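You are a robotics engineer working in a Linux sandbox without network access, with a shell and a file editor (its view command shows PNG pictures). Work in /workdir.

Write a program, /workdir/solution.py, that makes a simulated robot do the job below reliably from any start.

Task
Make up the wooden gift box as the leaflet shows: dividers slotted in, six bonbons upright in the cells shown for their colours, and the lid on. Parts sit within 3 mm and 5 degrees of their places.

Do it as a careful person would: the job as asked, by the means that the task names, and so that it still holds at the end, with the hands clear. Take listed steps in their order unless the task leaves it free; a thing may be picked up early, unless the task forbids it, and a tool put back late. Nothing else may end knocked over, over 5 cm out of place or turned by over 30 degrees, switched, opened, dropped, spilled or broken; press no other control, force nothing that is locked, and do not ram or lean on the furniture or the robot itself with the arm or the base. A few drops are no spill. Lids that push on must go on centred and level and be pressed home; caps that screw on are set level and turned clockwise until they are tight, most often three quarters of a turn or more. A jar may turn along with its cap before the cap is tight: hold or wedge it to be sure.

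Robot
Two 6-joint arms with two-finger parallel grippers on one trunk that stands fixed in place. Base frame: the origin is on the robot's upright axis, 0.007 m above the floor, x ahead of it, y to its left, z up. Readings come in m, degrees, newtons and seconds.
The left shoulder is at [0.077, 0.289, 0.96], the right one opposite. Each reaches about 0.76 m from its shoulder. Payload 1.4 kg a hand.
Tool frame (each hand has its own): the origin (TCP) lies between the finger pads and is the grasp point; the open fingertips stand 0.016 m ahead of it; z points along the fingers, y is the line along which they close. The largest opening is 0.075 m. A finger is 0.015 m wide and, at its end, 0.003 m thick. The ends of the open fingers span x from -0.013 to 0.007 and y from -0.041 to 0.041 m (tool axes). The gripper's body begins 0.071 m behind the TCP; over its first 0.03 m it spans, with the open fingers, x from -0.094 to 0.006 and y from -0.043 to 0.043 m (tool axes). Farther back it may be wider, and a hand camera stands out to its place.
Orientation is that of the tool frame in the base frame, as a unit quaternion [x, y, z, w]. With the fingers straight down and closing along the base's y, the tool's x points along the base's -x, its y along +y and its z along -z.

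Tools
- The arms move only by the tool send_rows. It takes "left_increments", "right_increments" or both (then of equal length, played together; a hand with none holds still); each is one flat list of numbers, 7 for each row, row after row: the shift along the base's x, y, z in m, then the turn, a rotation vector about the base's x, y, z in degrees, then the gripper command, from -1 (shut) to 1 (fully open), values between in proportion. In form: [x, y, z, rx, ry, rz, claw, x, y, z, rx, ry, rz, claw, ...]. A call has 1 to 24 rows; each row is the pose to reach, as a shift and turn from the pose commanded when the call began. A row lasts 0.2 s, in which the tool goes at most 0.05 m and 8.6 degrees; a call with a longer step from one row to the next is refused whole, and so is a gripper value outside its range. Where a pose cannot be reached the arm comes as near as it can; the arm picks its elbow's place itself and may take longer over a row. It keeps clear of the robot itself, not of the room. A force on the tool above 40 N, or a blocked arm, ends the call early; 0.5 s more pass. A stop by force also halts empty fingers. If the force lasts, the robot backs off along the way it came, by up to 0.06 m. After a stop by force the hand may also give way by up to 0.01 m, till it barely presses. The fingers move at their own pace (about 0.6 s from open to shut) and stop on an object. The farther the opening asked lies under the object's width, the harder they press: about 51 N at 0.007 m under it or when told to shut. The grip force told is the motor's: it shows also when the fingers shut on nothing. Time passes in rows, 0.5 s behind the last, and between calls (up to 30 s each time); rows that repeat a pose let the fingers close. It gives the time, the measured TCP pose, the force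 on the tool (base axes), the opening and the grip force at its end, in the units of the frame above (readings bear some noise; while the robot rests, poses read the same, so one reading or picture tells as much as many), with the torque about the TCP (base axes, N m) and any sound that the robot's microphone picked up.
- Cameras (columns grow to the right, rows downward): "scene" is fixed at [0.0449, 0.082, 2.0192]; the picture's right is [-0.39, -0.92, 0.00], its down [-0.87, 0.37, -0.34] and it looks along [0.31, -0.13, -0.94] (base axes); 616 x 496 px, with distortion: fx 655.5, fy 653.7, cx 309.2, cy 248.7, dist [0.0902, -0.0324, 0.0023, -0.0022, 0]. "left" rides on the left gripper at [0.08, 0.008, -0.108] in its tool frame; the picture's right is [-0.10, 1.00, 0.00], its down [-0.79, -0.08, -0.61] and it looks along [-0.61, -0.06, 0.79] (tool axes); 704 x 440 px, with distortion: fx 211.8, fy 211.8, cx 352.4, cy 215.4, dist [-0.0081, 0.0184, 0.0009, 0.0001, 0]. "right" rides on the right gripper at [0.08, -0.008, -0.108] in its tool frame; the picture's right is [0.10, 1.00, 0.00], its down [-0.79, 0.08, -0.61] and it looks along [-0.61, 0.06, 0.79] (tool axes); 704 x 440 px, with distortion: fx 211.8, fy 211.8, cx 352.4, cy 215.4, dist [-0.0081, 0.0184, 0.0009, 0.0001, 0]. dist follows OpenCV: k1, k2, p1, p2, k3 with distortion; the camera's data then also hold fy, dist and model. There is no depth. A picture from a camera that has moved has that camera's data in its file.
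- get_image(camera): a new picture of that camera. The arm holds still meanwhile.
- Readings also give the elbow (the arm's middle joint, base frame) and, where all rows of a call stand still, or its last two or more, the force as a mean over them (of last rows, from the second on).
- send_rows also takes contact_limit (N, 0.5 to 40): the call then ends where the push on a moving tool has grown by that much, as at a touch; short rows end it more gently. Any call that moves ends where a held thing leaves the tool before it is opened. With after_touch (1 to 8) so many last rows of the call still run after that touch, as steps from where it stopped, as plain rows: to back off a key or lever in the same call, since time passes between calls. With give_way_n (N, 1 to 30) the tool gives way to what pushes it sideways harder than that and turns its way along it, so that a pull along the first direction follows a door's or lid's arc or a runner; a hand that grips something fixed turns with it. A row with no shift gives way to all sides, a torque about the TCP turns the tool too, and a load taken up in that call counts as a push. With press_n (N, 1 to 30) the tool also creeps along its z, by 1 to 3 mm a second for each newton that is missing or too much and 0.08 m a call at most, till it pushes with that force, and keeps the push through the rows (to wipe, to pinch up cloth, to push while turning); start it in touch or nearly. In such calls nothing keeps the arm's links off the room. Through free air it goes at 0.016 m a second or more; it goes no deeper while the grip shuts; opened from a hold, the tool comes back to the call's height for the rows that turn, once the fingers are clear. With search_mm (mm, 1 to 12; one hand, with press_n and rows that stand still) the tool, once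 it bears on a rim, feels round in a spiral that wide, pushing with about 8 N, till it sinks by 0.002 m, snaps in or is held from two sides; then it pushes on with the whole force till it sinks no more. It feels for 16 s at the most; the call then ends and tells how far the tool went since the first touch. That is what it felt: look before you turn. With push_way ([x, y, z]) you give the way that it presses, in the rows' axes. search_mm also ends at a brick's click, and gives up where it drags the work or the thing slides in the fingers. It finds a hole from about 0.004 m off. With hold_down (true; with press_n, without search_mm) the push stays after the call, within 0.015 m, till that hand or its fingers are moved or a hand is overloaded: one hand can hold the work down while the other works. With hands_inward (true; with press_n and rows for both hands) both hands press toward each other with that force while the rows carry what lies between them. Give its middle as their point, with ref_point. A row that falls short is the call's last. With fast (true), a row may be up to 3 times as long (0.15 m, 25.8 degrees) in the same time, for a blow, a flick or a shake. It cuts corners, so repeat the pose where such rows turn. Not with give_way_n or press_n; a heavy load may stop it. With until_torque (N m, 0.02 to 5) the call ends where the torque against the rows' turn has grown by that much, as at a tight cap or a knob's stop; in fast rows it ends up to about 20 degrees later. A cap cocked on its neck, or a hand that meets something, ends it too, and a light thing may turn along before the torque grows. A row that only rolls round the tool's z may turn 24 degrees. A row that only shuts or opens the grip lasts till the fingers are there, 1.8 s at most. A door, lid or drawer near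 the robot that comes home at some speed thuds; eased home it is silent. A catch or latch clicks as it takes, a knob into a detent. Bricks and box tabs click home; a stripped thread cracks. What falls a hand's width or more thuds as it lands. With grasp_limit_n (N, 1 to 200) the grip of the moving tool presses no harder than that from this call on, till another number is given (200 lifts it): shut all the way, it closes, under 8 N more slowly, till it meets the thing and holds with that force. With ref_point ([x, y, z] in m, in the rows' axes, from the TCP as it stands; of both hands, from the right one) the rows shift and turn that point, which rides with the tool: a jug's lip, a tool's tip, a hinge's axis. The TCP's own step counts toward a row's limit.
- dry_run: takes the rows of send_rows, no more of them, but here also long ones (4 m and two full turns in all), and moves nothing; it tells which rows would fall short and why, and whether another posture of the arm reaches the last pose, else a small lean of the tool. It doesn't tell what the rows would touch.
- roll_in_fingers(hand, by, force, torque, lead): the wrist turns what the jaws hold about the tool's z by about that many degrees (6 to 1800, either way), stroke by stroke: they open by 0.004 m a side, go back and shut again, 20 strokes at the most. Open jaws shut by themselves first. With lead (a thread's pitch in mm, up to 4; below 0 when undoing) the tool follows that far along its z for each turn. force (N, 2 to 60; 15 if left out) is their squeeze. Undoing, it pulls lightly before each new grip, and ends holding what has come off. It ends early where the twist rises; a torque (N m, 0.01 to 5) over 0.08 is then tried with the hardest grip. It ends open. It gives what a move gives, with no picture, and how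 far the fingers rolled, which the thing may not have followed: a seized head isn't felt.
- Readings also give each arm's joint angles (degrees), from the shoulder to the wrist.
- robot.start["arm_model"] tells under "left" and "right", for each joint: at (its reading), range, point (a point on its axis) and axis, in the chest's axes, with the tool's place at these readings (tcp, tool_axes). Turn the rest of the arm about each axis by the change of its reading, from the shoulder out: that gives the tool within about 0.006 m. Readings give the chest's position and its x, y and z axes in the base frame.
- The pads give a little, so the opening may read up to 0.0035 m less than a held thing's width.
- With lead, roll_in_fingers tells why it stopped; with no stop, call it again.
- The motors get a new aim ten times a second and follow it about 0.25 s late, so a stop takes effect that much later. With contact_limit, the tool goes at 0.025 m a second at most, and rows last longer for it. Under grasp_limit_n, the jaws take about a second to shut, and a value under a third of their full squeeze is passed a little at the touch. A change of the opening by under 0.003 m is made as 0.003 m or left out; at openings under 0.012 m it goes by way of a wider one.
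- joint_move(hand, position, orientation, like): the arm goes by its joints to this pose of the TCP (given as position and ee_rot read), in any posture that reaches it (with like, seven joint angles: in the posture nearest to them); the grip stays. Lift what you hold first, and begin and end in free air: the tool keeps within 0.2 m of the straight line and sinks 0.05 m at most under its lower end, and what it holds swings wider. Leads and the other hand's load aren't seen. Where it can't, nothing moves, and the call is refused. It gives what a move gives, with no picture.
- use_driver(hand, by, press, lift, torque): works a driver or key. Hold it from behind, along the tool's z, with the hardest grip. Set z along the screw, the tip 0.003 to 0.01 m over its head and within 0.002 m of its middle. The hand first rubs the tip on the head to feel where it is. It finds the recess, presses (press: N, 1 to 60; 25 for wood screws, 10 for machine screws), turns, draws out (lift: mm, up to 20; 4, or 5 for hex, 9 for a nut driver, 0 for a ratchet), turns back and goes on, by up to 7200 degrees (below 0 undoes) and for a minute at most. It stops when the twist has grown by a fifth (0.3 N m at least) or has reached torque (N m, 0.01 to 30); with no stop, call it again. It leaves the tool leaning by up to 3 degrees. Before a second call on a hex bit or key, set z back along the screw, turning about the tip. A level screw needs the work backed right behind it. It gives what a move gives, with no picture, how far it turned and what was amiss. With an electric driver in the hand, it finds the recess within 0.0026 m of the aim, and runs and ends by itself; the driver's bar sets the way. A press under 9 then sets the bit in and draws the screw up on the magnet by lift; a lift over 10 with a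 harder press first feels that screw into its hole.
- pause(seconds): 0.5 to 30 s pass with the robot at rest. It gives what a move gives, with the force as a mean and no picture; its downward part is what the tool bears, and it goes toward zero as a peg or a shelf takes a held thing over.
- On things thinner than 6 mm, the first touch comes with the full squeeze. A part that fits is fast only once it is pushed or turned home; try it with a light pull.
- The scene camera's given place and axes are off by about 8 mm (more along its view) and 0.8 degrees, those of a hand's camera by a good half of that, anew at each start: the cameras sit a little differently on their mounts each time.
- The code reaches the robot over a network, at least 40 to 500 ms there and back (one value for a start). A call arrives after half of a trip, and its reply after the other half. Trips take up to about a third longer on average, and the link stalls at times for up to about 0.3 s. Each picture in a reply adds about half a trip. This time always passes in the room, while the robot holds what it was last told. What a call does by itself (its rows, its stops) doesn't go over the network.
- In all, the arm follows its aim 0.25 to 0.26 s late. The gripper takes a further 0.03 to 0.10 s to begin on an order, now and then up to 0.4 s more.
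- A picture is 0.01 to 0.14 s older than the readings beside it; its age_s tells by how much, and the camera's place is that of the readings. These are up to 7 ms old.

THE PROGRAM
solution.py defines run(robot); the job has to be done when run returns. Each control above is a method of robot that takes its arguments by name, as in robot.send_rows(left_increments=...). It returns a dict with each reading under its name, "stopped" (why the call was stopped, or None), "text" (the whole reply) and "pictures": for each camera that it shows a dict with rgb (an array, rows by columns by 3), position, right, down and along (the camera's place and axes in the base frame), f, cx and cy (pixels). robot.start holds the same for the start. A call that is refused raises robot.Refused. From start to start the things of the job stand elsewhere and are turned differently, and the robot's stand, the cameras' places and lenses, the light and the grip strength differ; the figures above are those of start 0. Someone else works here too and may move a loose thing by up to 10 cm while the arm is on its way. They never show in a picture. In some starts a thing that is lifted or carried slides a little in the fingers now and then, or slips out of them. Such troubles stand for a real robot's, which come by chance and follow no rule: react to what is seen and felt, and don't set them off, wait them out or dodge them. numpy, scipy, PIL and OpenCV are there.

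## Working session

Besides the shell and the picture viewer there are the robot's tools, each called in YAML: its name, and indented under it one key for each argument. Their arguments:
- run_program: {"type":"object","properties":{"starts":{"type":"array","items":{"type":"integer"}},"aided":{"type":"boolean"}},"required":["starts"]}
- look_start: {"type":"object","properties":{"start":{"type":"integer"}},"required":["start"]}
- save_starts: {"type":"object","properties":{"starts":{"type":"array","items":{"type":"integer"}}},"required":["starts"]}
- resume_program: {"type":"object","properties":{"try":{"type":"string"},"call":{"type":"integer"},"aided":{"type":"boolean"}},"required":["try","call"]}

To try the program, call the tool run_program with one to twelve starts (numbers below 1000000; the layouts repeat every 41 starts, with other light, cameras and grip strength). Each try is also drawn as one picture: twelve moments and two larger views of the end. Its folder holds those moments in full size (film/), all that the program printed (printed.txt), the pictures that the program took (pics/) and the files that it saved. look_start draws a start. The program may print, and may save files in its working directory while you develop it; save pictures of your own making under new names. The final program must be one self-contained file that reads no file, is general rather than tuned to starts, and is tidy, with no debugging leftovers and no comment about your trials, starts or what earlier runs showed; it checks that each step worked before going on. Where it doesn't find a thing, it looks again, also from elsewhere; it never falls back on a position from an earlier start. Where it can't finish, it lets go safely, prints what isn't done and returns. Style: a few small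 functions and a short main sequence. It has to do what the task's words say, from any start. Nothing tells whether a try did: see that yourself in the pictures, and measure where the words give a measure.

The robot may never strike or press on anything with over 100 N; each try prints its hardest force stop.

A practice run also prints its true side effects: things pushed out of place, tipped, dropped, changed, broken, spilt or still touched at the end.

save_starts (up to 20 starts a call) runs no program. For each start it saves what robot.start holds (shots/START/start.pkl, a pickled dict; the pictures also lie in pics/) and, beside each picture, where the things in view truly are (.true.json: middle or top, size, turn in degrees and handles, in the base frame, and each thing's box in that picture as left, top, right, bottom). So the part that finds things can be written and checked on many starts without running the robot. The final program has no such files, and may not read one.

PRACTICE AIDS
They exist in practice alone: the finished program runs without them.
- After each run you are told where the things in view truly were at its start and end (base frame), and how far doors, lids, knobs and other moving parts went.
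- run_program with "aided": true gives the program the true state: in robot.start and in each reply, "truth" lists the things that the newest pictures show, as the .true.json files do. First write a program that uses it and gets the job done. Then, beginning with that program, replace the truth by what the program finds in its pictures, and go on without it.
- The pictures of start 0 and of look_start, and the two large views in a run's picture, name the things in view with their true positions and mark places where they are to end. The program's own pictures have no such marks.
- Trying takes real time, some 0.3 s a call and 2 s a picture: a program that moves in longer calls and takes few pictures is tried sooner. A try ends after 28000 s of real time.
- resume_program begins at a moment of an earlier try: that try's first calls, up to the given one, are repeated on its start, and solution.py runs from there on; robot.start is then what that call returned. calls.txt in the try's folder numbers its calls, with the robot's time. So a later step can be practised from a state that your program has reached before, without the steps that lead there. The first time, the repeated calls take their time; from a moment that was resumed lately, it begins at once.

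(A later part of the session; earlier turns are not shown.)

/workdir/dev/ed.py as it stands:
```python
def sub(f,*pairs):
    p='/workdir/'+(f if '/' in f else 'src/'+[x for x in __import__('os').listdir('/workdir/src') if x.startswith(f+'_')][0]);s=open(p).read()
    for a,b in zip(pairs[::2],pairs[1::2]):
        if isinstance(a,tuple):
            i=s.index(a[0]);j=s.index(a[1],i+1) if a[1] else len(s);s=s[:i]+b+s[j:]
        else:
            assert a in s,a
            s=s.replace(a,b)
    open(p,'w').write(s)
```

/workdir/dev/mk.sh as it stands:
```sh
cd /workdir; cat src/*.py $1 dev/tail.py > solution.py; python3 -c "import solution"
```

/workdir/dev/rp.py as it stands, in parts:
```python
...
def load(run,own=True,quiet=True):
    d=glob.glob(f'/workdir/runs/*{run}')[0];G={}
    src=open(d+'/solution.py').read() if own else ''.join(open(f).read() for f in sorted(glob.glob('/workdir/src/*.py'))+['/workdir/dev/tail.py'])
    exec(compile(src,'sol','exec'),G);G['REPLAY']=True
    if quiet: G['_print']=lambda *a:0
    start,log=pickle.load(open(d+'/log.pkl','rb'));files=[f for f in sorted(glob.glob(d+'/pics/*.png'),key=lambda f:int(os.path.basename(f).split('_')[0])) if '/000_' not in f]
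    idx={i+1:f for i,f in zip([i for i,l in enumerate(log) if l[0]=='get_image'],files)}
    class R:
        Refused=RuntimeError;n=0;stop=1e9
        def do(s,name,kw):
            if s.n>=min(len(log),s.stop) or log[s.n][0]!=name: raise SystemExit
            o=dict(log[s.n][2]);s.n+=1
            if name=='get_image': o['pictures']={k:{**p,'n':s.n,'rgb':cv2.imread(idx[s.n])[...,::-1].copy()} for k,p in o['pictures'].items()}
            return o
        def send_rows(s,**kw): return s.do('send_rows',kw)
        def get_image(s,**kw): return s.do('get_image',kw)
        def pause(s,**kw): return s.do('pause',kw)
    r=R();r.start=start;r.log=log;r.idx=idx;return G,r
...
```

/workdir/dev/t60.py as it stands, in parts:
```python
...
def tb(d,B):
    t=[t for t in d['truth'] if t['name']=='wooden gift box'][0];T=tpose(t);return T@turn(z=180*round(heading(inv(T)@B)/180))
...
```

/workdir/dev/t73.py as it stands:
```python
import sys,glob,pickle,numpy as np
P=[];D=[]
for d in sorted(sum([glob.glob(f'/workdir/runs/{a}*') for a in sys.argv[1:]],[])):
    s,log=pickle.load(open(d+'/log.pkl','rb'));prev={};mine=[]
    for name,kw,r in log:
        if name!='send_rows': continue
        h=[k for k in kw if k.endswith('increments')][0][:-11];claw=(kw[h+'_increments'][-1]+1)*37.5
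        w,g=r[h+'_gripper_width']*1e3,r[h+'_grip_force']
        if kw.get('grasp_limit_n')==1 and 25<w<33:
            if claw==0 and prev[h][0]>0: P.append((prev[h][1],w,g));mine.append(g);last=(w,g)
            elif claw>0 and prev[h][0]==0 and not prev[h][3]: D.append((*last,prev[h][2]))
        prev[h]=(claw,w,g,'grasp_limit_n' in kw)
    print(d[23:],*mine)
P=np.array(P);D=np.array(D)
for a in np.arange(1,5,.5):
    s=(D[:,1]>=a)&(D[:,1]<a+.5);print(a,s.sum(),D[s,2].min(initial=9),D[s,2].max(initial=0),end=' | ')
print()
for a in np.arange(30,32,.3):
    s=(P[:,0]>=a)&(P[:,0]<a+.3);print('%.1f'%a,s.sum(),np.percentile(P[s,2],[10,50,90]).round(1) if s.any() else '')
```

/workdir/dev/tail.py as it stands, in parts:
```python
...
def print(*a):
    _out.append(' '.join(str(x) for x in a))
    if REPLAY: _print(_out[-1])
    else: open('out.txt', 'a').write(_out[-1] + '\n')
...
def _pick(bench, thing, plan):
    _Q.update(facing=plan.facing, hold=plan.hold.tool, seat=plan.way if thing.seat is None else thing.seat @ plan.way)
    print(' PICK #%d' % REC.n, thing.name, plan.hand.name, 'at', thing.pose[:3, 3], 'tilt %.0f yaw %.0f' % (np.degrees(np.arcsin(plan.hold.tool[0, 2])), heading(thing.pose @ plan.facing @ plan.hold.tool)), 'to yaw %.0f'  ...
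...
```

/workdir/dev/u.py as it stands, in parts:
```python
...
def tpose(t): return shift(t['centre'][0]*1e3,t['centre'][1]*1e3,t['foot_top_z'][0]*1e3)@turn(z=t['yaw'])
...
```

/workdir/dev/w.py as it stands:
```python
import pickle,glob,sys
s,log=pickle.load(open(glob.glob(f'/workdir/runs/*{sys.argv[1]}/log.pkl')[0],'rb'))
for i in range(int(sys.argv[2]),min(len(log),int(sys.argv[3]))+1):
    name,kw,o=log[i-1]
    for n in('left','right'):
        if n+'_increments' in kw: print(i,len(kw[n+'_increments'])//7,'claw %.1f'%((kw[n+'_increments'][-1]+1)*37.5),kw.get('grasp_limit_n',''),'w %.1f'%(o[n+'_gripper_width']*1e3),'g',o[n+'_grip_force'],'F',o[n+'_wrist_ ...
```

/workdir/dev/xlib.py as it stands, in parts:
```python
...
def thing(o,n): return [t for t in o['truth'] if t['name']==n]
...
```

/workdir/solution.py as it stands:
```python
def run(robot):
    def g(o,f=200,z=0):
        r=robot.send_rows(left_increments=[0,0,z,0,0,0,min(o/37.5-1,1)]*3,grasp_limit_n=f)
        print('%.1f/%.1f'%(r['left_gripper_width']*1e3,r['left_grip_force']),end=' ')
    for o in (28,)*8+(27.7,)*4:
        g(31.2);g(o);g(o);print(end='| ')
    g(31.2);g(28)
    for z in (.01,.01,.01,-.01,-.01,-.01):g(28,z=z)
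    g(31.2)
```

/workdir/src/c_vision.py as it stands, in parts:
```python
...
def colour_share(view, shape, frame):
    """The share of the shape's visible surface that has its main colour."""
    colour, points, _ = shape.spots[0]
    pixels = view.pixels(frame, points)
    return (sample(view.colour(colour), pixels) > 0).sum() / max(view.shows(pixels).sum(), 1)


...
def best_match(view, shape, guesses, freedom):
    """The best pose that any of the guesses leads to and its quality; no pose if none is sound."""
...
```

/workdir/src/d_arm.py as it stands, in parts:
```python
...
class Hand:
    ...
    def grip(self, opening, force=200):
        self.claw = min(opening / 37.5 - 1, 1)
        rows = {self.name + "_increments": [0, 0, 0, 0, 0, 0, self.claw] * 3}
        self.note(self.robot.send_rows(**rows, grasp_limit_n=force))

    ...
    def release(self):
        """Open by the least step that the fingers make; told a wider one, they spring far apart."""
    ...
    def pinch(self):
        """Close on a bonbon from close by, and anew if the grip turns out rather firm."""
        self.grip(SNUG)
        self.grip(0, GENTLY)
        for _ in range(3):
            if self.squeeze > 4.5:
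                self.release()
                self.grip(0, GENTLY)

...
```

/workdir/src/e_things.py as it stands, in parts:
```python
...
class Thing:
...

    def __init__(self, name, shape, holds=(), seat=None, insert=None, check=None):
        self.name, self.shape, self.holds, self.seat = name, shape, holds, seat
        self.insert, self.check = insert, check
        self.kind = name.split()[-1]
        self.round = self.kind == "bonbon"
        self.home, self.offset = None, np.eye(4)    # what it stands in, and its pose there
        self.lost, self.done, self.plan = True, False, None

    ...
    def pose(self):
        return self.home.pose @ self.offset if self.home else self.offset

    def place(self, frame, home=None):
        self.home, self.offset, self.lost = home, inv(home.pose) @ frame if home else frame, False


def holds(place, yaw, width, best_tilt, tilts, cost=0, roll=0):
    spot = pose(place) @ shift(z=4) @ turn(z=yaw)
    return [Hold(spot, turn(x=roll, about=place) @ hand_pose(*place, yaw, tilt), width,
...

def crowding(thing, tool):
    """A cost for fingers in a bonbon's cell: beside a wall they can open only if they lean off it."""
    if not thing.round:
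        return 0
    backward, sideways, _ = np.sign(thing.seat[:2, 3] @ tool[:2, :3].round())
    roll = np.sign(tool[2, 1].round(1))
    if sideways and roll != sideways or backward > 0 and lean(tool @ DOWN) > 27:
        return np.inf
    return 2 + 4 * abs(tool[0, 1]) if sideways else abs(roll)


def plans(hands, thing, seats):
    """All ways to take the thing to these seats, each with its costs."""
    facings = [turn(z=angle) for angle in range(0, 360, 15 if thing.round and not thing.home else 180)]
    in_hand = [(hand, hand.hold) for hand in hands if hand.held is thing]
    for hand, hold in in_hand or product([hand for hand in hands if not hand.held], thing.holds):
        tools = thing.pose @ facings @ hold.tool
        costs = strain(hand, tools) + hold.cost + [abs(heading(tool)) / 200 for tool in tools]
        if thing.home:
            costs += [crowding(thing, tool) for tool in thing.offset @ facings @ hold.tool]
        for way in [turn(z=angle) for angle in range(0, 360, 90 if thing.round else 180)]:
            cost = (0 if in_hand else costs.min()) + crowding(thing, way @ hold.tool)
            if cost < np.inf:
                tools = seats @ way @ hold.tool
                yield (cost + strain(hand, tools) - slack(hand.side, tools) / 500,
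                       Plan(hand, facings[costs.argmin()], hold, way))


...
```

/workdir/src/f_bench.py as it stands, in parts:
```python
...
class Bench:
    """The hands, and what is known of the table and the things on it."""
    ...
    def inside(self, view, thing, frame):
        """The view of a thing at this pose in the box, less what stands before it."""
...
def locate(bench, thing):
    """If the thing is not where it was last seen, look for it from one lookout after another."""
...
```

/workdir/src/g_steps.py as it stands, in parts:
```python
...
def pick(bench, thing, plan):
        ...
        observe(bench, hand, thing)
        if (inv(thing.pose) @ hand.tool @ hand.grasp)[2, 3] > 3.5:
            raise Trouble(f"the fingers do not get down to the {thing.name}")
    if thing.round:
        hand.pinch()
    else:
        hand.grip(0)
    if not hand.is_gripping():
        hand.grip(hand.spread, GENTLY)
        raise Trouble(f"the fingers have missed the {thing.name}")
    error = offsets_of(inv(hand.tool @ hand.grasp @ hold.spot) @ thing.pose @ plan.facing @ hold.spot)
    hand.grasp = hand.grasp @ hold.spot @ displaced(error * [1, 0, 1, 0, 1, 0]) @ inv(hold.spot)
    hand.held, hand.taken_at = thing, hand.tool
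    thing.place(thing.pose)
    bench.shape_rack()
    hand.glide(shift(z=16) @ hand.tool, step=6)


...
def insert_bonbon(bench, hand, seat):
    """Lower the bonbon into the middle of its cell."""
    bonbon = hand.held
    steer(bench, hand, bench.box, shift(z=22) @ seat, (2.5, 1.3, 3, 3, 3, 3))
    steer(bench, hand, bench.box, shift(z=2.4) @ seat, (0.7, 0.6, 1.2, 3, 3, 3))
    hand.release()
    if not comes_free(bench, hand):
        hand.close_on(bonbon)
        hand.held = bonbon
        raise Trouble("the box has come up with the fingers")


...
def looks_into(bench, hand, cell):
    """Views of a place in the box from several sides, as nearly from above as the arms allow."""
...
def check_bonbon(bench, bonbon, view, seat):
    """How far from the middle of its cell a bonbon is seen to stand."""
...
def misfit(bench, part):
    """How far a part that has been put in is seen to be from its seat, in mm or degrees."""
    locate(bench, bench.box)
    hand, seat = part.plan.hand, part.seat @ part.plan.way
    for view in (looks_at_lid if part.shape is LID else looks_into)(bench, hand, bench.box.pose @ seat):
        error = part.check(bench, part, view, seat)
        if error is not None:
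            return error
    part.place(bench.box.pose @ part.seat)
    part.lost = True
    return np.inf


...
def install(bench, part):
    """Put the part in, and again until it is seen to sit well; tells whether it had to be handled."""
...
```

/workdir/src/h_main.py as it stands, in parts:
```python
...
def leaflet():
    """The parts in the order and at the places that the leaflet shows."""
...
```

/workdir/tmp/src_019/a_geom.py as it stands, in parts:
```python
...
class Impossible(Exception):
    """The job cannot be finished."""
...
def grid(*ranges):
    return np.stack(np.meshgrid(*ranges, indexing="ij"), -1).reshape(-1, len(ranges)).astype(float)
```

resume_program:
  try: "036_start174"
  call: 271

```text
start 174: the program ran to its end; ended at 660 s after 45 calls; force stops 0; side effects: bonbon vanilla broken; gift short is still touched; picture: runs/042_start174/film.png
truly, at the start (base frame, m): wooden gift box middle [0.455, 0.096, 0.77], turned -180.0 degrees; long divider middle [0.475, 0.307, 0.771], turned 2.0 degrees; short divider middle [0.476, 0.267, 0.771], turned 2.0 degrees; short divider middle [0.478, 0.227, 0.771], turned 2.0 degrees; brown bonbon middle [0.382, -0.107, 0.766], turned 82.0 degrees; purple bonbon middle [0.439, -0.115, 0.766], turned 82.0 degrees; green bonbon middle [0.431, -0.173, 0.766], turned 82.0 degrees; orange bonbon middle [0.496, -0.123, 0.766], turned 82.0 degrees; pink bonbon middle [0.489, -0.181, 0.766], turned 82.0 degrees; white bonbon middle [0.546, -0.189, 0.766], turned 82.0 degrees; gift box lid middle [0.605, 0.228, 0.764], turned -97.0 degrees; yellow bonbon middle [0.374, -0.165, 0.766], turned 82.0 degrees; slat rack middle [0.476, 0.267, 0.759], turned -88.0 degrees;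 bonbon dish middle [0.464, -0.148, 0.754], turned -98.0 degrees
truly, at the end (base frame, m): wooden gift box middle [0.448, 0.107, 0.77], turned -180.0 degrees; long divider middle [0.448, 0.107, 0.764], turned 0.0 degrees; short divider middle [0.426, 0.107, 0.764], turned -92.0 degrees; short divider middle [0.471, 0.107, 0.764], turned -88.0 degrees; brown bonbon middle [0.448, 0.129, 0.767], turned 32.0 degrees; purple bonbon middle [0.439, -0.115, 0.766], turned 82.0 degrees; green bonbon middle [0.494, 0.13, 0.767], turned 157.0 degrees; orange bonbon middle [0.493, 0.084, 0.767], turned 98.0 degrees; pink bonbon middle [0.404, 0.131, 0.767], turned 78.0 degrees; white bonbon middle [0.449, 0.086, 0.767], turned 173.0 degrees; gift box lid middle [0.605, 0.228, 0.764], turned -97.0 degrees; slat rack middle [0.476, 0.268, 0.759], turned -87.0 degrees; bonbon dish middle [0.464, -0.148, 0.754], turned -98.0 degrees; blue bonbon middle [0.554, -0.131, 0.766], turned 82.0 degrees; yellow bonbon middle [0.374, -0.165, 0.766], turned 82.0 degrees; gift box leaflet middle [0.764, 0.079, 0.882], turned -99.0 degrees
31.9/0.0 27.6/0.0 27.6/0.0 | 31.6/0.1 27.6/0.0 27.6/0.1 | 31.6/0.1 27.6/0.0 27.6/0.1 | 31.6/0.0 27.6/0.0 27.6/0.0 | 31.6/0.1 27.6/0.0 27.6/0.1 | 31.6/0.0 27.6/0.2 27.6/0.0 | 31.6/0.1 27.6/0.0 27.6/0.1 | 31.6/0.0 27.6/0.1 27.6/0.1 | 31.6/0.0 27.6/0.1 27.6/0.0 | 31.6/0.0 27.6/0.1 27.6/0.0 | 31.6/0.0 27.6/0.1 27.6/0.1 | 31.6/0.1 27.6/0.1 27.6/0.1 | 31.6/0.0 27.6/0.0 27.6/0.1 27.6/0.1 27.6/0.1 27.6/0.2 27.6/0.0 27.6/0.0 31.6/0.0
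```

```bash
cd /workdir/dev && python3 - <<'E'
from ed import sub
sub('d',('    def pinch(self):','    def is_gripping'),'''    def pinch(self):
        """Close on a bonbon from close by; anew if it is so firm that they would spring open later."""
        for _ in range(5):
            self.grip(SNUG)
            self.grip(0, GENTLY)
            if self.squeeze < 4.2:
                break

''','SNUG = 31       #','SNUG = 31.2     #','"""Open by the least step that the fingers make; told a wider one, they spring far apart."""','"""Open by the least step that the fingers make, and keep them firmly there."""')
sub('f','        self.top = self.bare = None','        self.mishaps = 0\n        self.top = self.bare = None')
sub('g',('def put_in','    if least_costs'),'''def search_cells(bench, bonbon):
    """Look for a bonbon in the free cells near where it was lost: it may have fallen into one."""
    def distance(cell):
        return norm((bench.box.pose @ cell - bonbon.pose)[:2, 3])

    cells = [part.seat for part in bench.parts if part.round and not part.done]
    for cell in sorted(cells, key=distance):
        for view in looks_into(bench, None, bench.box.pose @ cell) if distance(cell) < 110 else []:
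            if check_bonbon(bench, bonbon, view, cell) is not None:
                return


def put_in(bench, part):
    """Fetch the part, unless a hand holds it already, and set it into its seat."""
    locate(bench, bench.box)
    if part.round and part.lost:
        search_cells(bench, part)
    locate(bench, part)
''',
('def back_off','    for hand in bench.hands'),'''def back_off(bench):
    """Lift the hands clear of everything, and note if one has lost what it held."""
    bench.mishaps += 1
''',
'''                hand.held.lost, hand.held = True, None''','''                hand.held.place(hand.tool @ hand.grasp)
                hand.held.lost, hand.held = True, None''',
'''            return tries > 0
''','''            return tries > 0
        bench.mishaps += part.plan is not None
''',
'''def stand_clear''','''def fill(bench, parts):
    """Install the parts in order; go over those put in before after any mishap, and at the end."""
    for _ in range(25):
        bench.mishaps = 0
        handled = [install(bench, part) for part in parts if not bench.mishaps]
        if not any(handled) and not bench.mishaps:
            return
    raise Impossible("the parts keep nudging each other")


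def stand_clear''')
sub('h',('        *contents','        install(bench, lid)'),'        *contents, lid = bench.parts\n        fill(bench, contents)\n')
E
cd ..; dev/s 040_start210 36 46; dev/s 040_start211 258 297
```

```text
 #37 [1.1 -0.7 43.6 -0.3 -4.4 -0.3] T[0.7 -0.7 44.0] 5 q 1.00 0.80 slid [-0.2 0.1 0.0] F1 w2.0
 #39 [-0.0 0.4 35.7 -0.3 -4.1 0.1] T[-0.7 0.7 36.0] 4 q 0.99 0.85 slid [-0.2 0.1 0.0] F-1 w2.0
 #42 [1.4 1.1 28.1 -0.9 -4.9 0.6] T[0.7 0.7 28.0] 6 q 0.99 0.81 slid [-0.5 0.1 0.0] F4 w2.0
Trying again: the left hand was stopped: stopped in row 22 (left hand): the force on the tool passed its limit at 40 N (the r
 BACK #43
 #261 white bonbon [-0.5 0.2 23.2 0.1 -0.1 0.2] q 0.95 F [0 0 2] z 4.1
 #264 white bonbon [-0.9 0.2 0.9 0.1 0.1 0.3] q 0.95 F [-1 -1 1] z 4.1
 #270 [-2.5 -1.5 48.8 -0.4 0.2 -0.7] T[-2.9 -2.3 47.5] 1 q 0.99 0.90 slid [-0.9 1.5 -0.0] F0 w28.4
 #272 [0.0 0.9 23.0 -0.1 0.3 -0.1] T[-0.2 0.1 22.5] 0 q 0.97 0.95 slid [-0.9 1.5 -0.0] F1 w28.4
 #274 [0.1 1.0 9.3 -0.2 0.1 -0.1] T[0.7 0.2 8.5] 0 q 0.98 0.95 slid [-0.9 1.5 -0.0] F9 w28.4
Trying again: the hand does not come into line with the box
 BACK #274
 #279 [3.2 -0.7 46.6 -0.2 -0.3 -0.1] T[3.0 -1.5 45.5] 1 q 0.96 0.90 slid [-0.9 1.5 -0.0] F0 w28.4
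 #281 [-1.0 1.5 20.6 0.1 0.5 -0.1] T[-0.4 1.1 19.5] 0 q 0.97 0.95 slid [-0.9 1.5 -0.0] F0 w28.4
 #283 [0.7 0.5 21.2 0.1 0.4 -0.1] T[0.7 0.2 20.5] 0 q 0.97 0.95 slid [-0.9 1.5 -0.0] F0 w28.4
 #285 [0.6 0.6 9.2 0.2 -0.0 -0.2] T[0.7 0.2 8.5] 0 q 0.98 0.95 slid [-0.9 1.5 -0.0] F9 w28.4
Trying again: the hand does not come into line with the box
 BACK #285
 #290 [0.1 0.8 41.6 0.4 0.2 -0.1] T[0.6 1.2 40.5] 0 q 0.97 0.90 slid [-0.9 1.5 -0.0] F-2 w28.4
 #292 [-0.6 0.3 18.8 0.4 0.2 -0.2] T[-0.4 1.1 17.5] 0 q 0.97 0.95 slid [-0.9 1.5 -0.0] F0 w28.4
 #294 [0.8 -0.6 23.7 0.3 -0.0 -0.2] T[0.7 0.2 22.5] 0 q 0.98 0.95 slid [-0.9 1.5 -0.0] F0 w28.4
 #296 [0.2 -0.2 2.5 0.2 0.1 -0.3] T[0.7 0.2 1.5] 0 q 0.96 0.00 slid [-0.9 1.5 -0.0] F0 w28.4
```

```bash
cd /workdir/dev && python3 - <<'E'
from ed import sub
sub('e',('def crowding','    roll ='),'''def crowding(thing, frame, hold):
    """A cost for fingers in a bonbon's cell: beside a wall they can open only if they lean off it."""
    if not thing.round:
        return 0
    cell, tool = (frame[:2, 3] / (CELL_X, CELL_Y)).round(), frame @ hold.tool
    backward, sideways, _ = cell @ tool[:2, :3].round()
''',
'[crowding(thing, tool) for tool in thing.offset @ facings @ hold.tool]','[crowding(thing, frame, hold) for frame in thing.offset @ facings]',
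'''            cost = (0 if in_hand else costs.min()) + crowding(thing, way @ hold.tool)''','''            cost = (0 if in_hand else costs.min()) + crowding(thing, thing.seat @ way, hold)''',
'seat=None, insert','seat=np.eye(4), insert',
'''if home else frame, False
''','''if home else frame, False

    def lose(self, near):
        self.home, self.offset, self.lost = None, near, True
''')
sub('g','''    part.place(bench.box.pose @ part.seat)
    part.lost = True
''','''    part.lose(bench.box.pose @ part.seat)
''','''                hand.held.place(hand.tool @ hand.grasp)
                hand.held.lost, hand.held = True, None''','''                hand.held.lose(hand.tool @ hand.grasp)
                hand.held = None''',
'''        hand.grip(hand.spread, GENTLY)
        raise''','''        hand.grip(hand.spread, GENTLY)
        if thing.round:
            thing.lose(thing.pose)
        raise''',
'''    hand.release()
    if not comes_free''','''    bench.mishaps += hand.squeeze > FIRMLY
    hand.release()
    if not comes_free''')
sub('d','SNUG = 31.2 ','FIRMLY = 4.2    # from a firmer grip the fingers spring far apart when they open\nSNUG = 31.2 ','self.squeeze < 4.2','self.squeeze < FIRMLY',
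'"""Close on a bonbon from close by; anew if it is so firm that they would spring open later."""','"""Close on a bonbon from close by, and anew if the grip turns out rather firm."""')
sub('dev/tail.py','plan.way if thing.seat is None else thing.seat @ plan.way','thing.seat @ plan.way')
E
cd ..; sh dev/mk.sh; cat dev/t60.py; cat dev/rp.py
```

```text
from u import *
import re,sys
def tb(d,B):
    t=[t for t in d['truth'] if t['name']=='wooden gift box'][0];T=tpose(t);return T@turn(z=180*round(heading(inv(T)@B)/180))
class R: start=pickle.load(open('/workdir/shots/0/start.pkl','rb'))
res={};Q=[]
for f in sorted(sum([glob.glob('/workdir/tmp/%s*_start*.pkl'%a) for a in sys.argv[1:]],[])):
    run=os.path.basename(f)[:-4];D=data(run);out=open(f'/workdir/runs/{run}/out.txt').read()
    for n,name in re.findall(r'SEAT #(\d+) (\w+) bonbon',out):
        d=D[int(n)];v=vw(d);B,q=best_match(v,BOX,[levelled(d['before']['box'])],RESTING);Q.append(q)
        t=[t for t in d['truth'] if t['name']==name+' bonbon']
        if not t or B is None: continue
        T=(inv(tb(d,B))@tpose(t[0]))[:3,3]
        if T[2]>8: continue
        b=Bench(R,leaflet());b.box.place(B);p=[p for p in b.parts if p.name.startswith(name)][0]
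        for s in b.parts[:3]: s.done=True
        v=b.inside(v,p,B@p.seat)
        for zf,g in ((.3,1),(.6,1),(1,1),(3,1),(3,0)):
            fr,q=best_match(v,p.shape,B@p.seat@pose(grid(*[[0,-4,4][:1+2*g]]*2,[0])),(3,3,zf,.01,.01,.01))
            if fr is None: print(run,n,name,zf,g,'none');continue
            c=moved(inv(B)@fr,[(0,0,15)])[0];e=v.eye(B);c2=e+(c-e)*(20-e[2])/(c[2]-e[2])
            w=unit((c2-e)[:2]);err=(c2-T)[:2]
            res.setdefault((zf,g),[]).append((name,err@w,np.cross([*w,0],[*err,0])[2],c[2]-20,q,norm(err)))
            if zf==1 and norm(err)>1.5: print(run,n,name,err,'%.2f %.2f'%(q,Q[-1]))
print(np.sort(Q)[:12].round(2).tolist())
for zf,r in res.items():
    a=np.array([x[1:] for x in r]);print(zf,len(a),'mean',a.mean(0).round(2).tolist(),'sd',a.std(0).round(2).tolist(),np.sort(a[:,4])[-5:],np.sort(a[:,3])[:4].round(2).tolist())
    if zf==(1,1):
      for name in('green','brown','pink','orange','white','purple'):
        a=np.array([x[1:] for x in r if x[0]==name]);print('   ',name,len(a),a.mean(0).round(2).tolist(),a.std(0).round(2).tolist())
"""replay: python3 dev/rp.py RUN [own] [n n n ...] -> sheet of the fits in those calls"""
import sys,glob,pickle,json,os,cv2,numpy as np
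def load(run,own=True,quiet=True):
    d=glob.glob(f'/workdir/runs/*{run}')[0];G={}
    src=open(d+'/solution.py').read() if own else ''.join(open(f).read() for f in sorted(glob.glob('/workdir/src/*.py'))+['/workdir/dev/tail.py'])
    exec(compile(src,'sol','exec'),G);G['REPLAY']=True
    if quiet: G['_print']=lambda *a:0
    start,log=pickle.load(open(d+'/log.pkl','rb'));files=[f for f in sorted(glob.glob(d+'/pics/*.png'),key=lambda f:int(os.path.basename(f).split('_')[0])) if '/000_' not in f]
    idx={i+1:f for i,f in zip([i for i,l in enumerate(log) if l[0]=='get_image'],files)}
    class R:
        Refused=RuntimeError;n=0;stop=1e9
        def do(s,name,kw):
            if s.n>=min(len(log),s.stop) or log[s.n][0]!=name: raise SystemExit
            o=dict(log[s.n][2]);s.n+=1
            if name=='get_image': o['pictures']={k:{**p,'n':s.n,'rgb':cv2.imread(idx[s.n])[...,::-1].copy()} for k,p in o['pictures'].items()}
            return o
        def send_rows(s,**kw): return s.do('send_rows',kw)
        def get_image(s,**kw): return s.do('get_image',kw)
        def pause(s,**kw): return s.do('pause',kw)
    r=R();r.start=start;r.log=log;r.idx=idx;return G,r
class Keep(dict):
    def setdefault(s,k,v): return dict.setdefault(s,k,v) if k in s.keep else v
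def play(G,r,stop=1e9,keep=None):
    if keep is not None: G['FITS']=Keep();G['FITS'].keep={min([m for m in r.idx if m>=n] or [max(r.idx)]) for n in keep}
    r.stop=stop
    try: G['run'](r)
    except SystemExit: pass
def show(G,r,ns,k=2,box=(182,20,522,270),cols=2):
    ims=[]
    for n in ns:
        n=min([m for m in r.idx if m>=n] or [max(r.idx)])
        im=cv2.resize(cv2.imread(r.idx[n]),None,fx=k,fy=k,interpolation=cv2.INTER_CUBIC);txt=str(n)
        if n in G['FITS'] and not os.environ.get('RAW'):
            v,*F=G['FITS'][n];best={}
            for s,T,q in F:
                if q>best.get(id(s),(0,0,-1))[2]: best[id(s)]=(s,T,q)
            for (s,T,q),col in zip(best.values(),[(0,255,0),(255,0,255),(255,255,0),(0,255,255)]*9):
                txt+=' %.2f'%q
                try:
                    for u in v.project(s,T)[1]: cv2.circle(im,tuple(int(round(a)) for a in (u+.5)*k-.5),int(k>=3),col,-1)
                except Exception: pass
        im=im[int(box[1]*k):int(box[3]*k),int(box[0]*k):int(box[2]*k)].copy();cv2.putText(im,txt,(3,16),0,.55,(0,255,255),2);ims.append(im)
    while len(ims)%cols: ims.append(ims[0]*0)
    cv2.imwrite('/workdir/tmp/a.png',np.vstack([np.hstack(ims[i:i+cols]) for i in range(0,len(ims),cols)]))
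if __name__=='__main__':
    G,r=load(sys.argv[1],not os.environ.get('NEW'),not os.environ.get('NEW'));ns=[int(a) for a in sys.argv[2:]]
    if not os.environ.get('RAW'): play(G,r,max(ns)+4 if ns else 1e9,ns)
    if ns: show(G,r,ns,*eval(os.environ.get('V','()')))
```

```bash
cd /workdir/dev && ls ../tmp/*.pkl | tr '\n' ' '; head -9 t60.py > t74.py && cat >> t74.py <<'E'
        if B is None: continue
        b=Bench(R,leaflet());b.box.place(B)
        for s in b.parts[:3]: s.done=True
        inb={t['name'] for t in d['truth'] if (abs((inv(tb(d,B))@tpose(t))[:2,3])<(70,50)).all()}
        names=[p.name for p in b.parts];k=max([names.index(x) for x in inb|{name+' bonbon'} if 'bonbon' in x])
        for c in b.parts[k+1:9]:
            for p in b.parts[3:9]:
                e=check_bonbon(b,p,v,c.seat);p.home=None;Q.append(0)
                if e is not None: print(run,n,p.name,'in',c.name,'%.1f'%e)
print(len(Q))
E
python3 t74.py 034 | tail -20
```

```text
../tmp/014_start0.pkl ../tmp/014_start20.pkl ../tmp/014_start25.pkl ../tmp/014_start5.pkl ../tmp/014_start7.pkl ../tmp/015_start0.pkl ../tmp/015_start20.pkl ../tmp/015_start25.pkl ../tmp/015_start5.pkl ../tmp/015_start7.pkl ../tmp/019_start11.pkl ../tmp/019_start16.pkl ../tmp/019_start25.pkl ../tmp/019_start3.pkl ../tmp/019_start36.pkl ../tmp/019_start7.pkl ../tmp/020_start44.pkl ../tmp/020_start47.pkl ../tmp/020_start52.pkl ../tmp/020_start54.pkl ../tmp/020_start57.pkl ../tmp/020_start62.pkl ../tmp/020_start69.pkl ../tmp/020_start73.pkl ../tmp/020_start74.pkl ../tmp/020_start77.pkl ../tmp/029_start100.pkl ../tmp/029_start104.pkl ../tmp/029_start111.pkl ../tmp/029_start112.pkl ../tmp/029_start119.pkl ../tmp/029_start77.pkl ../tmp/029_start83.pkl ../tmp/032_start104.pkl ../tmp/032_start125.pkl ../tmp/032_start132.pkl ../tmp/032_start135.pkl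 ../tmp/032_start54.pkl ../tmp/032_start77.pkl ../tmp/034_start174.pkl ../tmp/034_start178.pkl ../tmp/034_start179.pkl ../tmp/034_start181.pkl ../tmp/034_start183.pkl ../tmp/034_start187.pkl ../tmp/034_start188.pkl ../tmp/034_start190.pkl ../tmp/034_start191.pkl ../tmp/034_start195.pkl ../tmp/boxobs.pkl ../tmp/fq.pkl ../tmp/picks.pkl Traceback (most recent call last):
  File "/workdir/dev/t74.py", line 10, in <module>
    if B is None: continue
       ^
NameError: name 'B' is not defined
```

```bash
cd /workdir/dev && sed -i "9a\        d=D[int(n)];v=vw(d);B,q=best_match(v,BOX,[levelled(d['before']['box'])],RESTING)" t74.py; python3 t74.py 034 | tail -20
```

```text
034_start178 140 orange bonbon in white bonbon 32.2
034_start179 170 white bonbon in brown bonbon 2.2
034_start179 328 brown bonbon in purple bonbon 34.4
034_start179 328 white bonbon in purple bonbon 24.1
034_start187 127 green bonbon in brown bonbon 30.9
034_start188 250 white bonbon in pink bonbon 20.5
1242
```

run_program:
  starts: [208,229]
  aided: true

```text
start 208: the program ran to its end; ended at 876 s after 409 calls; force stops 0; side effects: none; picture: runs/043_start208/film.png
truly, at the start (base frame, m): wooden gift box middle [0.642, 0.003, 0.751], turned -56.0 degrees; long divider middle [0.464, 0.208, 0.752], turned -11.0 degrees; short divider middle [0.456, 0.169, 0.752], turned -11.0 degrees; short divider middle [0.448, 0.13, 0.752], turned -11.0 degrees; brown bonbon middle [0.438, -0.152, 0.748], turned 70.0 degrees; purple bonbon middle [0.493, -0.172, 0.748], turned 70.0 degrees; green bonbon middle [0.473, -0.226, 0.748], turned 70.0 degrees; orange bonbon middle [0.547, -0.191, 0.748], turned 70.0 degrees; pink bonbon middle [0.528, -0.246, 0.748], turned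 70.0 degrees; white bonbon middle [0.582, -0.266, 0.748], turned 70.0 degrees; gift box lid middle [0.686, 0.236, 0.745], turned -90.0 degrees; yellow bonbon middle [0.419, -0.207, 0.748], turned 70.0 degrees; slat rack middle [0.456, 0.169, 0.74], turned -101.0 degrees; bonbon dish middle [0.51, -0.209, 0.735], turned -110.0 degrees
truly, at the end (base frame, m): wooden gift box middle [0.467, 0.0, 0.751], turned -119.0 degrees; gift box lid middle [0.468, 0.0, 0.779], turned -119.0 degrees; yellow bonbon middle [0.419, -0.207, 0.748], turned 70.0 degrees; bonbon dish middle [0.51, -0.209, 0.735], turned -110.0 degrees; slat rack middle [0.456, 0.168, 0.74], turned -101.0 degrees; blue bonbon middle [0.602, -0.211, 0.748], turned 70.0 degrees
Trying again: the hand does not come into line with the box
END calls 409 pics 134 t 876.3 cpu 25

start 229: the program ran to its end; ended at 1453 s after 687 calls; force stops 0; side effects: bonbon blueberry is still touched; picture: runs/043_start229/film.png
truly, at the start (base frame, m): wooden gift box middle [0.501, 0.01, 0.755], turned 69.0 degrees; long divider middle [0.471, 0.229, 0.756], turned -15.0 degrees; short divider middle [0.46, 0.19, 0.756], turned -15.0 degrees; short divider middle [0.45, 0.152, 0.756], turned -15.0 degrees; brown bonbon middle [0.413, -0.168, 0.751], turned 94.0 degrees; purple bonbon middle [0.471, -0.164, 0.751], turned 94.0 degrees; green bonbon middle [0.475, -0.221, 0.751], turned 94.0 degrees; orange bonbon middle [0.529, -0.16, 0.751], turned 94.0 degrees; pink bonbon middle [0.533, -0.217, 0.751], turned 94.0 degrees; white bonbon middle [0.59, -0.213, 0.751], turned 94.0 degrees; gift box lid middle [0.649, 0.111, 0.749], turned 83.0 degrees; yellow bonbon middle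 [0.417, -0.225, 0.751], turned 94.0 degrees; slat rack middle [0.46, 0.19, 0.744], turned -105.0 degrees; bonbon dish middle [0.502, -0.191, 0.739], turned -86.0 degrees
truly, at the end (base frame, m): wooden gift box middle [0.441, -0.012, 0.755], turned 75.0 degrees; long divider middle [0.441, -0.012, 0.749], turned -105.0 degrees; short divider middle [0.435, -0.033, 0.749], turned -14.0 degrees; short divider middle [0.447, 0.01, 0.749], turned -13.0 degrees; brown bonbon middle [0.421, -0.007, 0.752], turned 73.0 degrees; purple bonbon middle [0.296, -0.415, 0.93], turned 178.0 degrees; green bonbon middle [0.43, 0.038, 0.752], turned 162.0 degrees; orange bonbon middle [0.474, 0.025, 0.752], turned 162.0 degrees; pink bonbon middle [0.408, -0.05, 0.752], turned 163.0 degrees; white bonbon middle [0.462, -0.018, 0.752], turned -17.0 degrees; gift box lid middle [0.649, 0.111, 0.749], turned 83.0 degrees; yellow bonbon middle [0.417, -0.225, 0.751], turned 94.0 degrees; slat rack middle [0.461, 0.191, 0.744], turned -105.0 degrees; bonbon dish middle [0.502, -0.191, 0.739], turned -86.0 degrees; blue bonbon middle [0.587, -0.156, 0.751], turned 94.0 degrees
ing, as the purple bonbon is nowhere to be seen. Not in place: purple bonbon, lid
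END calls 687 pics 233 t 1452.8 cpu 27
```

```bash
cd /workdir && dev/r 043; dev/y 043; python3 dev/t73.py 043 | head -2
```

```text
043_start208 CARRY box [626 -9 121] [450 -20 59]; !hand does not come into line with box#143; .sh175 6.3/0.6; ............li407 0.4/1.0
043_start229 CARRY box [501 8 69] [450 -20 75]; ....wh271 3.4/4.2; ......!right hand was stopped: stopped in row 21 #347; pu379 6.0/3.9 TILT88; !fingers do not get down to purple#391; !fingers do not get down to purple#402; pu426 1.9/1.6 TILT88; sh435 6.6/1.2; sh488 0.0/0.6 TILT3; ....wh505 2.9/2.8; .sh549 0.0/0.6 TILT4; .....pu573 7.1/5.3 TILT88; pu607 6.6/7.7 TILT110; pu639 2.3/1.7 TILT110; !purple is not in hand#656; Stopping, as the purple bonbon is nowhere to be seen. Not in
043_start208 0.0 0.0 0.3 0.4 0.2 0.8 1.4 0.7 | #163 short- 0.0>9.0
043_start229 1.0 2.0 1.5 1.9 0.9 0.2 0.7 | #175 brown 0.6>2.4 #350 short- 0.0>11.0 #453 white 1.4>3.1 #536 short+ 0.0>2.0
208 4.6 2.3 1.8 2.7 2.8 4.4 2.6 3.1
229 4.1 3.3 3.1 3.4 4.3 2.6 3.4 3.4 0.9 1.3 1.0 1.3 2.6 1.1
```

```bash
cd /workdir && dev/s 043_start229 340 380; dev/s 043_start208 138 163; python3 dev/w.py 043_start208 156 162; V='(2,(240,60,460,260),3)' python3 dev/rp.py 043_start229 346 350 379 426 573 639
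```

```text
 #340 purple bonbon [1.3 2.8 22.8 0.1 0.2 0.6] q 1.00 F [0 0 0] z 6.4
 #343 purple bonbon [-1.2 0.3 1.0 -0.3 0.4 -0.0] q 0.90 F [-1 -1 1] z 6.1
Trying again: the right hand was stopped: stopped in row 21 (right hand): the held thing left the tool; the commanded pose is
 BACK #347
 #350 box [-12.4 11.3 48.8 1.8 16.7 43.3] q 0.99 F [-1 -2 0] z 2.2
 PICK #350 purple bonbon right at [461.5 -48.7 737.4] tilt 15 yaw 77 to yaw 77 roll -8
 #353 purple bonbon [0.6 2.8 37.4 0.2 0.2 0.9] q 0.00 F [-1 0 2] z 6.7
 #356 purple bonbon [0.7 -0.5 14.1 0.4 0.2 0.3] q 0.00 F [-1 0 0] z 6.9
 #358 purple bonbon [-0.7 -0.4 1.3 0.3 0.3 0.2] q 0.00 F [0 -1 3] z 6.4
 #363 [-1.5 1.0 44.6 0.0 0.5 -0.4] T[-3.9 1.1 46.5] 88 q 0.98 0.15 slid [1.2 0.2 -0.1] F-1 w28.2
 #365 [-1.0 -0.4 24.1 -0.2 0.2 -0.2] T[-3.6 0.2 26.5] 88 q 0.95 0.14 slid [1.2 0.2 -0.1] F0 w28.2
 #367 [-1.1 -0.3 3.9 -0.0 0.3 -0.2] T[-3.6 0.2 5.5] 88 q 0.96 0.00 slid [1.2 0.2 -0.1] F0 w28.2
 #369 [-0.7 -0.7 3.0 0.0 0.4 -0.1] T[-3.4 -0.8 5.5] 88 q 0.98 0.00 slid [1.2 0.2 -0.1] F0 w28.2
 #371 [-0.2 -0.2 -0.5 0.0 0.4 -0.2] T[-2.7 0.4 1.5] 88 q 0.98 0.00 slid [1.2 0.2 -0.1] F1 w28.2
 #373 [-0.6 0.3 2.4 -0.0 0.3 -0.1] T[-3.6 0.2 4.5] 88 q 0.98 0.00 slid [1.2 0.2 -0.1] F0 w28.2
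 #379 box [-7.7 10.8 50.8 1.7 16.5 43.1] q 0.99 F [-2 -1 0] z 1.9
 SEAT #379 purple bonbon 6.0 [-5.1 1.6] T[-3.1 2.3 1.5] 88 0.67
 PICK #379 purple bonbon right at [456.3 -66.8 737.2] tilt 15 yaw 77 to yaw 77 roll -8
 #141 [-4.8 13.9 51.0 -1.1 0.0 -0.5] T[-3.1 13.2 48.5] 1 q 0.99 0.57 slid [0.4 2.7 -0.1] F0 w28.1
 #143 [-7.0 10.2 33.8 2.5 -0.3 -0.2] T[2.4 4.7 28.5] 24 q 0.85 0.38 slid [0.4 2.7 -0.1] F4 w29.2
Trying again: the hand does not come into line with the box
 BACK #143
 #149 [19.5 2.7 49.0 0.5 -0.1 -0.4] T[19.9 0.3 51.5] 23 q 0.95 0.42 slid [0.4 2.7 -0.1] F-1 w29.2
 #151 [2.9 -0.8 23.3 0.0 0.3 -0.0] T[3.3 -2.5 26.5] 22 q 0.97 0.42 slid [0.4 2.7 -0.1] F0 w29.2
 #153 [1.4 -0.1 21.4 -0.1 0.4 0.1] T[2.0 -2.1 24.5] 22 q 0.97 0.46 slid [0.4 2.7 -0.1] F1 w29.2
 #155 [-0.9 -0.1 1.6 -0.2 0.4 0.3] T[-0.2 -2.1 4.5] 22 q 0.97 0.00 slid [0.4 2.7 -0.1] F1 w29.2
 #157 [-0.2 1.1 4.3 0.2 0.2 0.0] T[0.2 -0.7 7.5] 22 q 0.95 0.00 slid [0.4 2.7 -0.1] F0 w29.2
 #159 [-0.7 0.1 1.6 0.2 0.3 0.0] T[0.7 -1.6 4.5] 22 q 0.98 0.00 slid [0.4 2.7 -0.1] F1 w29.2
156 12 claw 0.0  w 29.2 g 3.8 F [-0.5, -0.2, 0.3] z 776.5
158 10 claw 0.0  w 29.2 g 4.3 F [0.2, 0.7, 1.0] z 773.8
160 3 claw 32.0 1 w 32.2 g 0.1 F [-2.2, -1.4, 0.9] z 774.2
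161 3 claw 32.0 200 w 32.2 g 0.0 F [-2.0, -1.9, 0.9] z 774.2
162 10 claw 32.0  w 32.2 g 0.1 F [0.6, 0.2, -1.4] z 814.7
```

View /workdir/tmp/a.png

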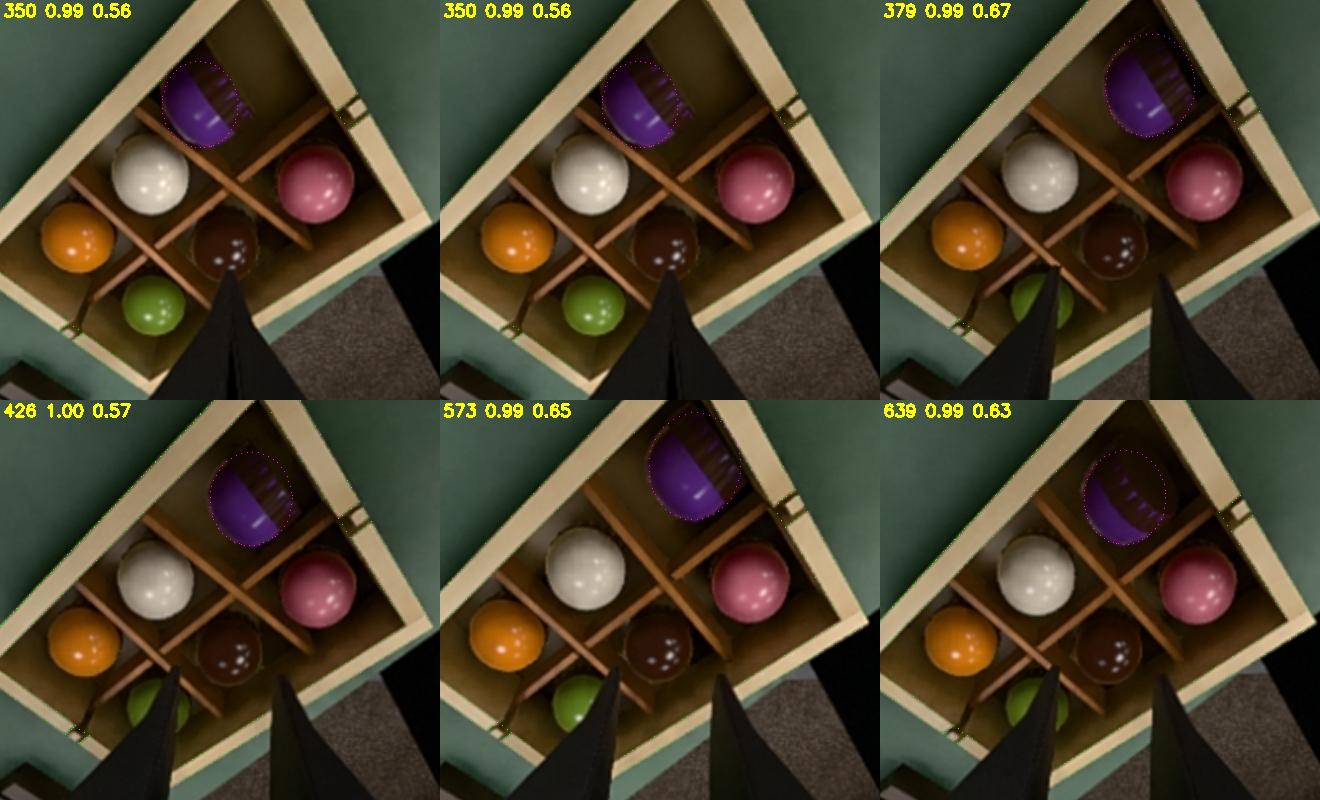

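```bash
cd /workdir && for c in green brown pink orange white purple; do echo $c $(grep -h "SEAT.* $c bonbon" runs/03[46]*/out.txt runs/040*/out.txt | awk '{print $NF}' | sort -n | awk '{a[NR]=$1} END {print NR": "a[1],a[2],a[3],a[4],a[5],a[6],"med",a[int(NR/2)]}'); done; cat dev/u.py | head -30; cat dev/t29.py | head -30
```

```text
green 66: 0.80 0.81 0.83 0.85 0.85 0.85 med 0.96
brown 76: 0.59 0.70 0.70 0.70 0.74 0.74 med 0.89
pink 60: 0.81 0.81 0.83 0.85 0.87 0.89 med 1.00
orange 60: 0.85 0.85 0.87 0.88 0.91 0.92 med 0.98
white 60: 0.85 0.85 0.87 0.87 0.87 0.87 med 1.00
purple 61: 0.67 0.79 0.79 0.81 0.81 0.81 med 0.94
import sys,glob,pickle,json,os,time
exec(''.join(open(f).read() for f in sorted(glob.glob('/workdir/src/*.py'))))
np.set_printoptions(precision=1,suppress=True,linewidth=200)
def tpose(t): return shift(t['centre'][0]*1e3,t['centre'][1]*1e3,t['foot_top_z'][0]*1e3)@turn(z=t['yaw'])
def draw(v,items,k=2,crop=None,text=''):
    im=cv2.resize(v.picture['rgb'],None,fx=k,fy=k,interpolation=cv2.INTER_CUBIC);al=[]
    for shape,T,col in items:
        if T is None: continue
        try: uv=v.project(shape,T)[1]
        except Trouble: uv=v.pixels(T,shape.outline(v.eye(T))[0])
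        al.append(uv)
        for u in uv: cv2.circle(im,tuple(int(round(a)) for a in (u+.5)*k-.5),int(k>=2),col,-1)
    if crop:
        c=((al[0].min(0)+al[0].max(0))/2*k).astype(int) if al else np.array([352,150])*k;w,h=crop
        x0=int(np.clip(c[0]-w//2,0,im.shape[1]-w));y0=int(np.clip(c[1]-h//2,0,im.shape[0]-h));im=im[y0:y0+h,x0:x0+w]
    im=np.ascontiguousarray(im);cv2.putText(im,str(text),(3,16),0,.55,(255,255,0),2)
    return im
def sheet(ims,n,name='/workdir/tmp/a.png'):
    ims=list(ims)
    while len(ims)%n: ims.append(ims[0]*0)
    cv2.imwrite(name,np.vstack([np.hstack(ims[r:r+n]) for r in range(0,len(ims),n)])[:,:,::-1])
def data(run): return pickle.load(open(f'/workdir/tmp/{run}.pkl','rb'))
def vw(d): return View({**d['pic'],'rgb':cv2.imread(d['file'])[...,::-1].copy()},d['cam'],d['cast']).without(d['tool'],gripper_hulls(d['opening']))
"""collect (picture, camera, cast, tool, opening, box pose, held, truth) for runs"""
import rp,sys,pickle,numpy as np
for run in sys.argv[1:]:
    G,r=rp.load(run);D={};H=G['Hand'];look=H.look;B=G['Bench'];find=B.find
    def l(h):
        v=look(h);n=v.picture['n'];D[n]=dict(file=r.idx[n],pic={k:x for k,x in v.picture.items() if k!='rgb'},cam=v.camera,cast=v.cast,tool=h.tool,opening=h.opening,hand=h.name,held=h.held and h.held.name,grasp=h.grasp,spot=h.hold and h.hold.spot,truth=r.log[n-1][2].get('truth'),found={},before={});return v
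    def f(b,v,t):
        D[v.picture['n']]['before'][t.name]=t.pose;D[v.picture['n']]['table']=b.table
        D[v.picture['n']]['in']={p.name:p.offset for p in b.parts if p.home is b.box}
        ok=find(b,v,t)
        if ok: D[v.picture['n']]['found'][t.name]=t.pose
        return ok
    H.look=l;B.find=f;rp.play(G,r,1e9,());pickle.dump(D,open(f'/workdir/tmp/{run}.pkl','wb'))
```

```bash
cd /workdir/dev && rm ../tmp/0[12]*.pkl; nproc; (for r in 043_start229 040_start205 040_start210 040_start211 036_start174 036_start204 036_start202 036_start199; do echo $r; done | xargs -P4 -n1 python3 t29.py); head -10 t74.py > t75.py && cat >> t75.py <<'E'
        if B is None: continue
        b=Bench(R,leaflet());b.box.place(B)
        for s in b.parts[:3]: s.done=True
        p=[p for p in b.parts if p.name.startswith(name)][0];t=[t for t in d['truth'] if t['name']==p.name]
        v=b.inside(v,p,B@p.seat)
        fr,q=best_match(v,p.shape,B@p.seat@pose(grid(*[[0,-4,4]]*2,[0])),(3,3,3,.01,.01,.01))
        if fr is None or not t: continue
        c=colour_share(v,p.shape,fr)
        if t[0]['tilt']>20 or q+c<1.6: print(run,n,name,t[0]['tilt'],'%.2f %.2f'%(q,c))
E
python3 t75.py 03 04
```

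```text
2
032_start104 327 pink 0 0.93 0.62
032_start132 181 brown 0 0.86 0.56
032_start132 368 brown 0 0.79 0.50
032_start132 417 brown 0 0.86 0.69
032_start135 220 pink 0 1.00 0.44
032_start135 335 pink 0 1.00 0.50
032_start77 293 white 0 0.87 0.69
032_start77 325 purple 0 0.73 0.75
032_start77 383 brown 0 0.78 0.62
032_start77 418 brown 0 0.80 0.62
032_start77 421 pink 0 0.90 0.69
034_start181 193 brown 0 0.77 0.50
034_start181 251 brown 0 0.80 0.62
034_start181 286 brown 0 0.84 0.75
034_start181 577 brown 0 0.85 0.62
034_start181 604 brown 0 0.86 0.62
034_start181 700 brown 0 0.84 0.69
034_start187 212 brown 0 0.59 0.88
034_start187 411 brown 0 0.71 0.88
034_start187 493 pink 0 0.80 0.75
034_start188 490 brown 0 0.96 0.56
034_start191 239 white 0 0.94 0.62
034_start191 287 white 0 0.90 0.62
036_start174 486 purple 0 0.85 0.75
036_start199 161 brown 0 0.89 0.50
036_start204 414 purple 0 0.63 0.88
036_start204 587 brown 0 0.75 0.62
040_start210 338 brown 0 0.92 0.50
043_start229 379 purple 88 0.67 0.62
043_start229 426 purple 88 0.57 0.62
043_start229 573 purple 88 0.63 0.62
043_start229 607 purple 110 0.63 0.44
043_start229 639 purple 110 0.61 0.50
```

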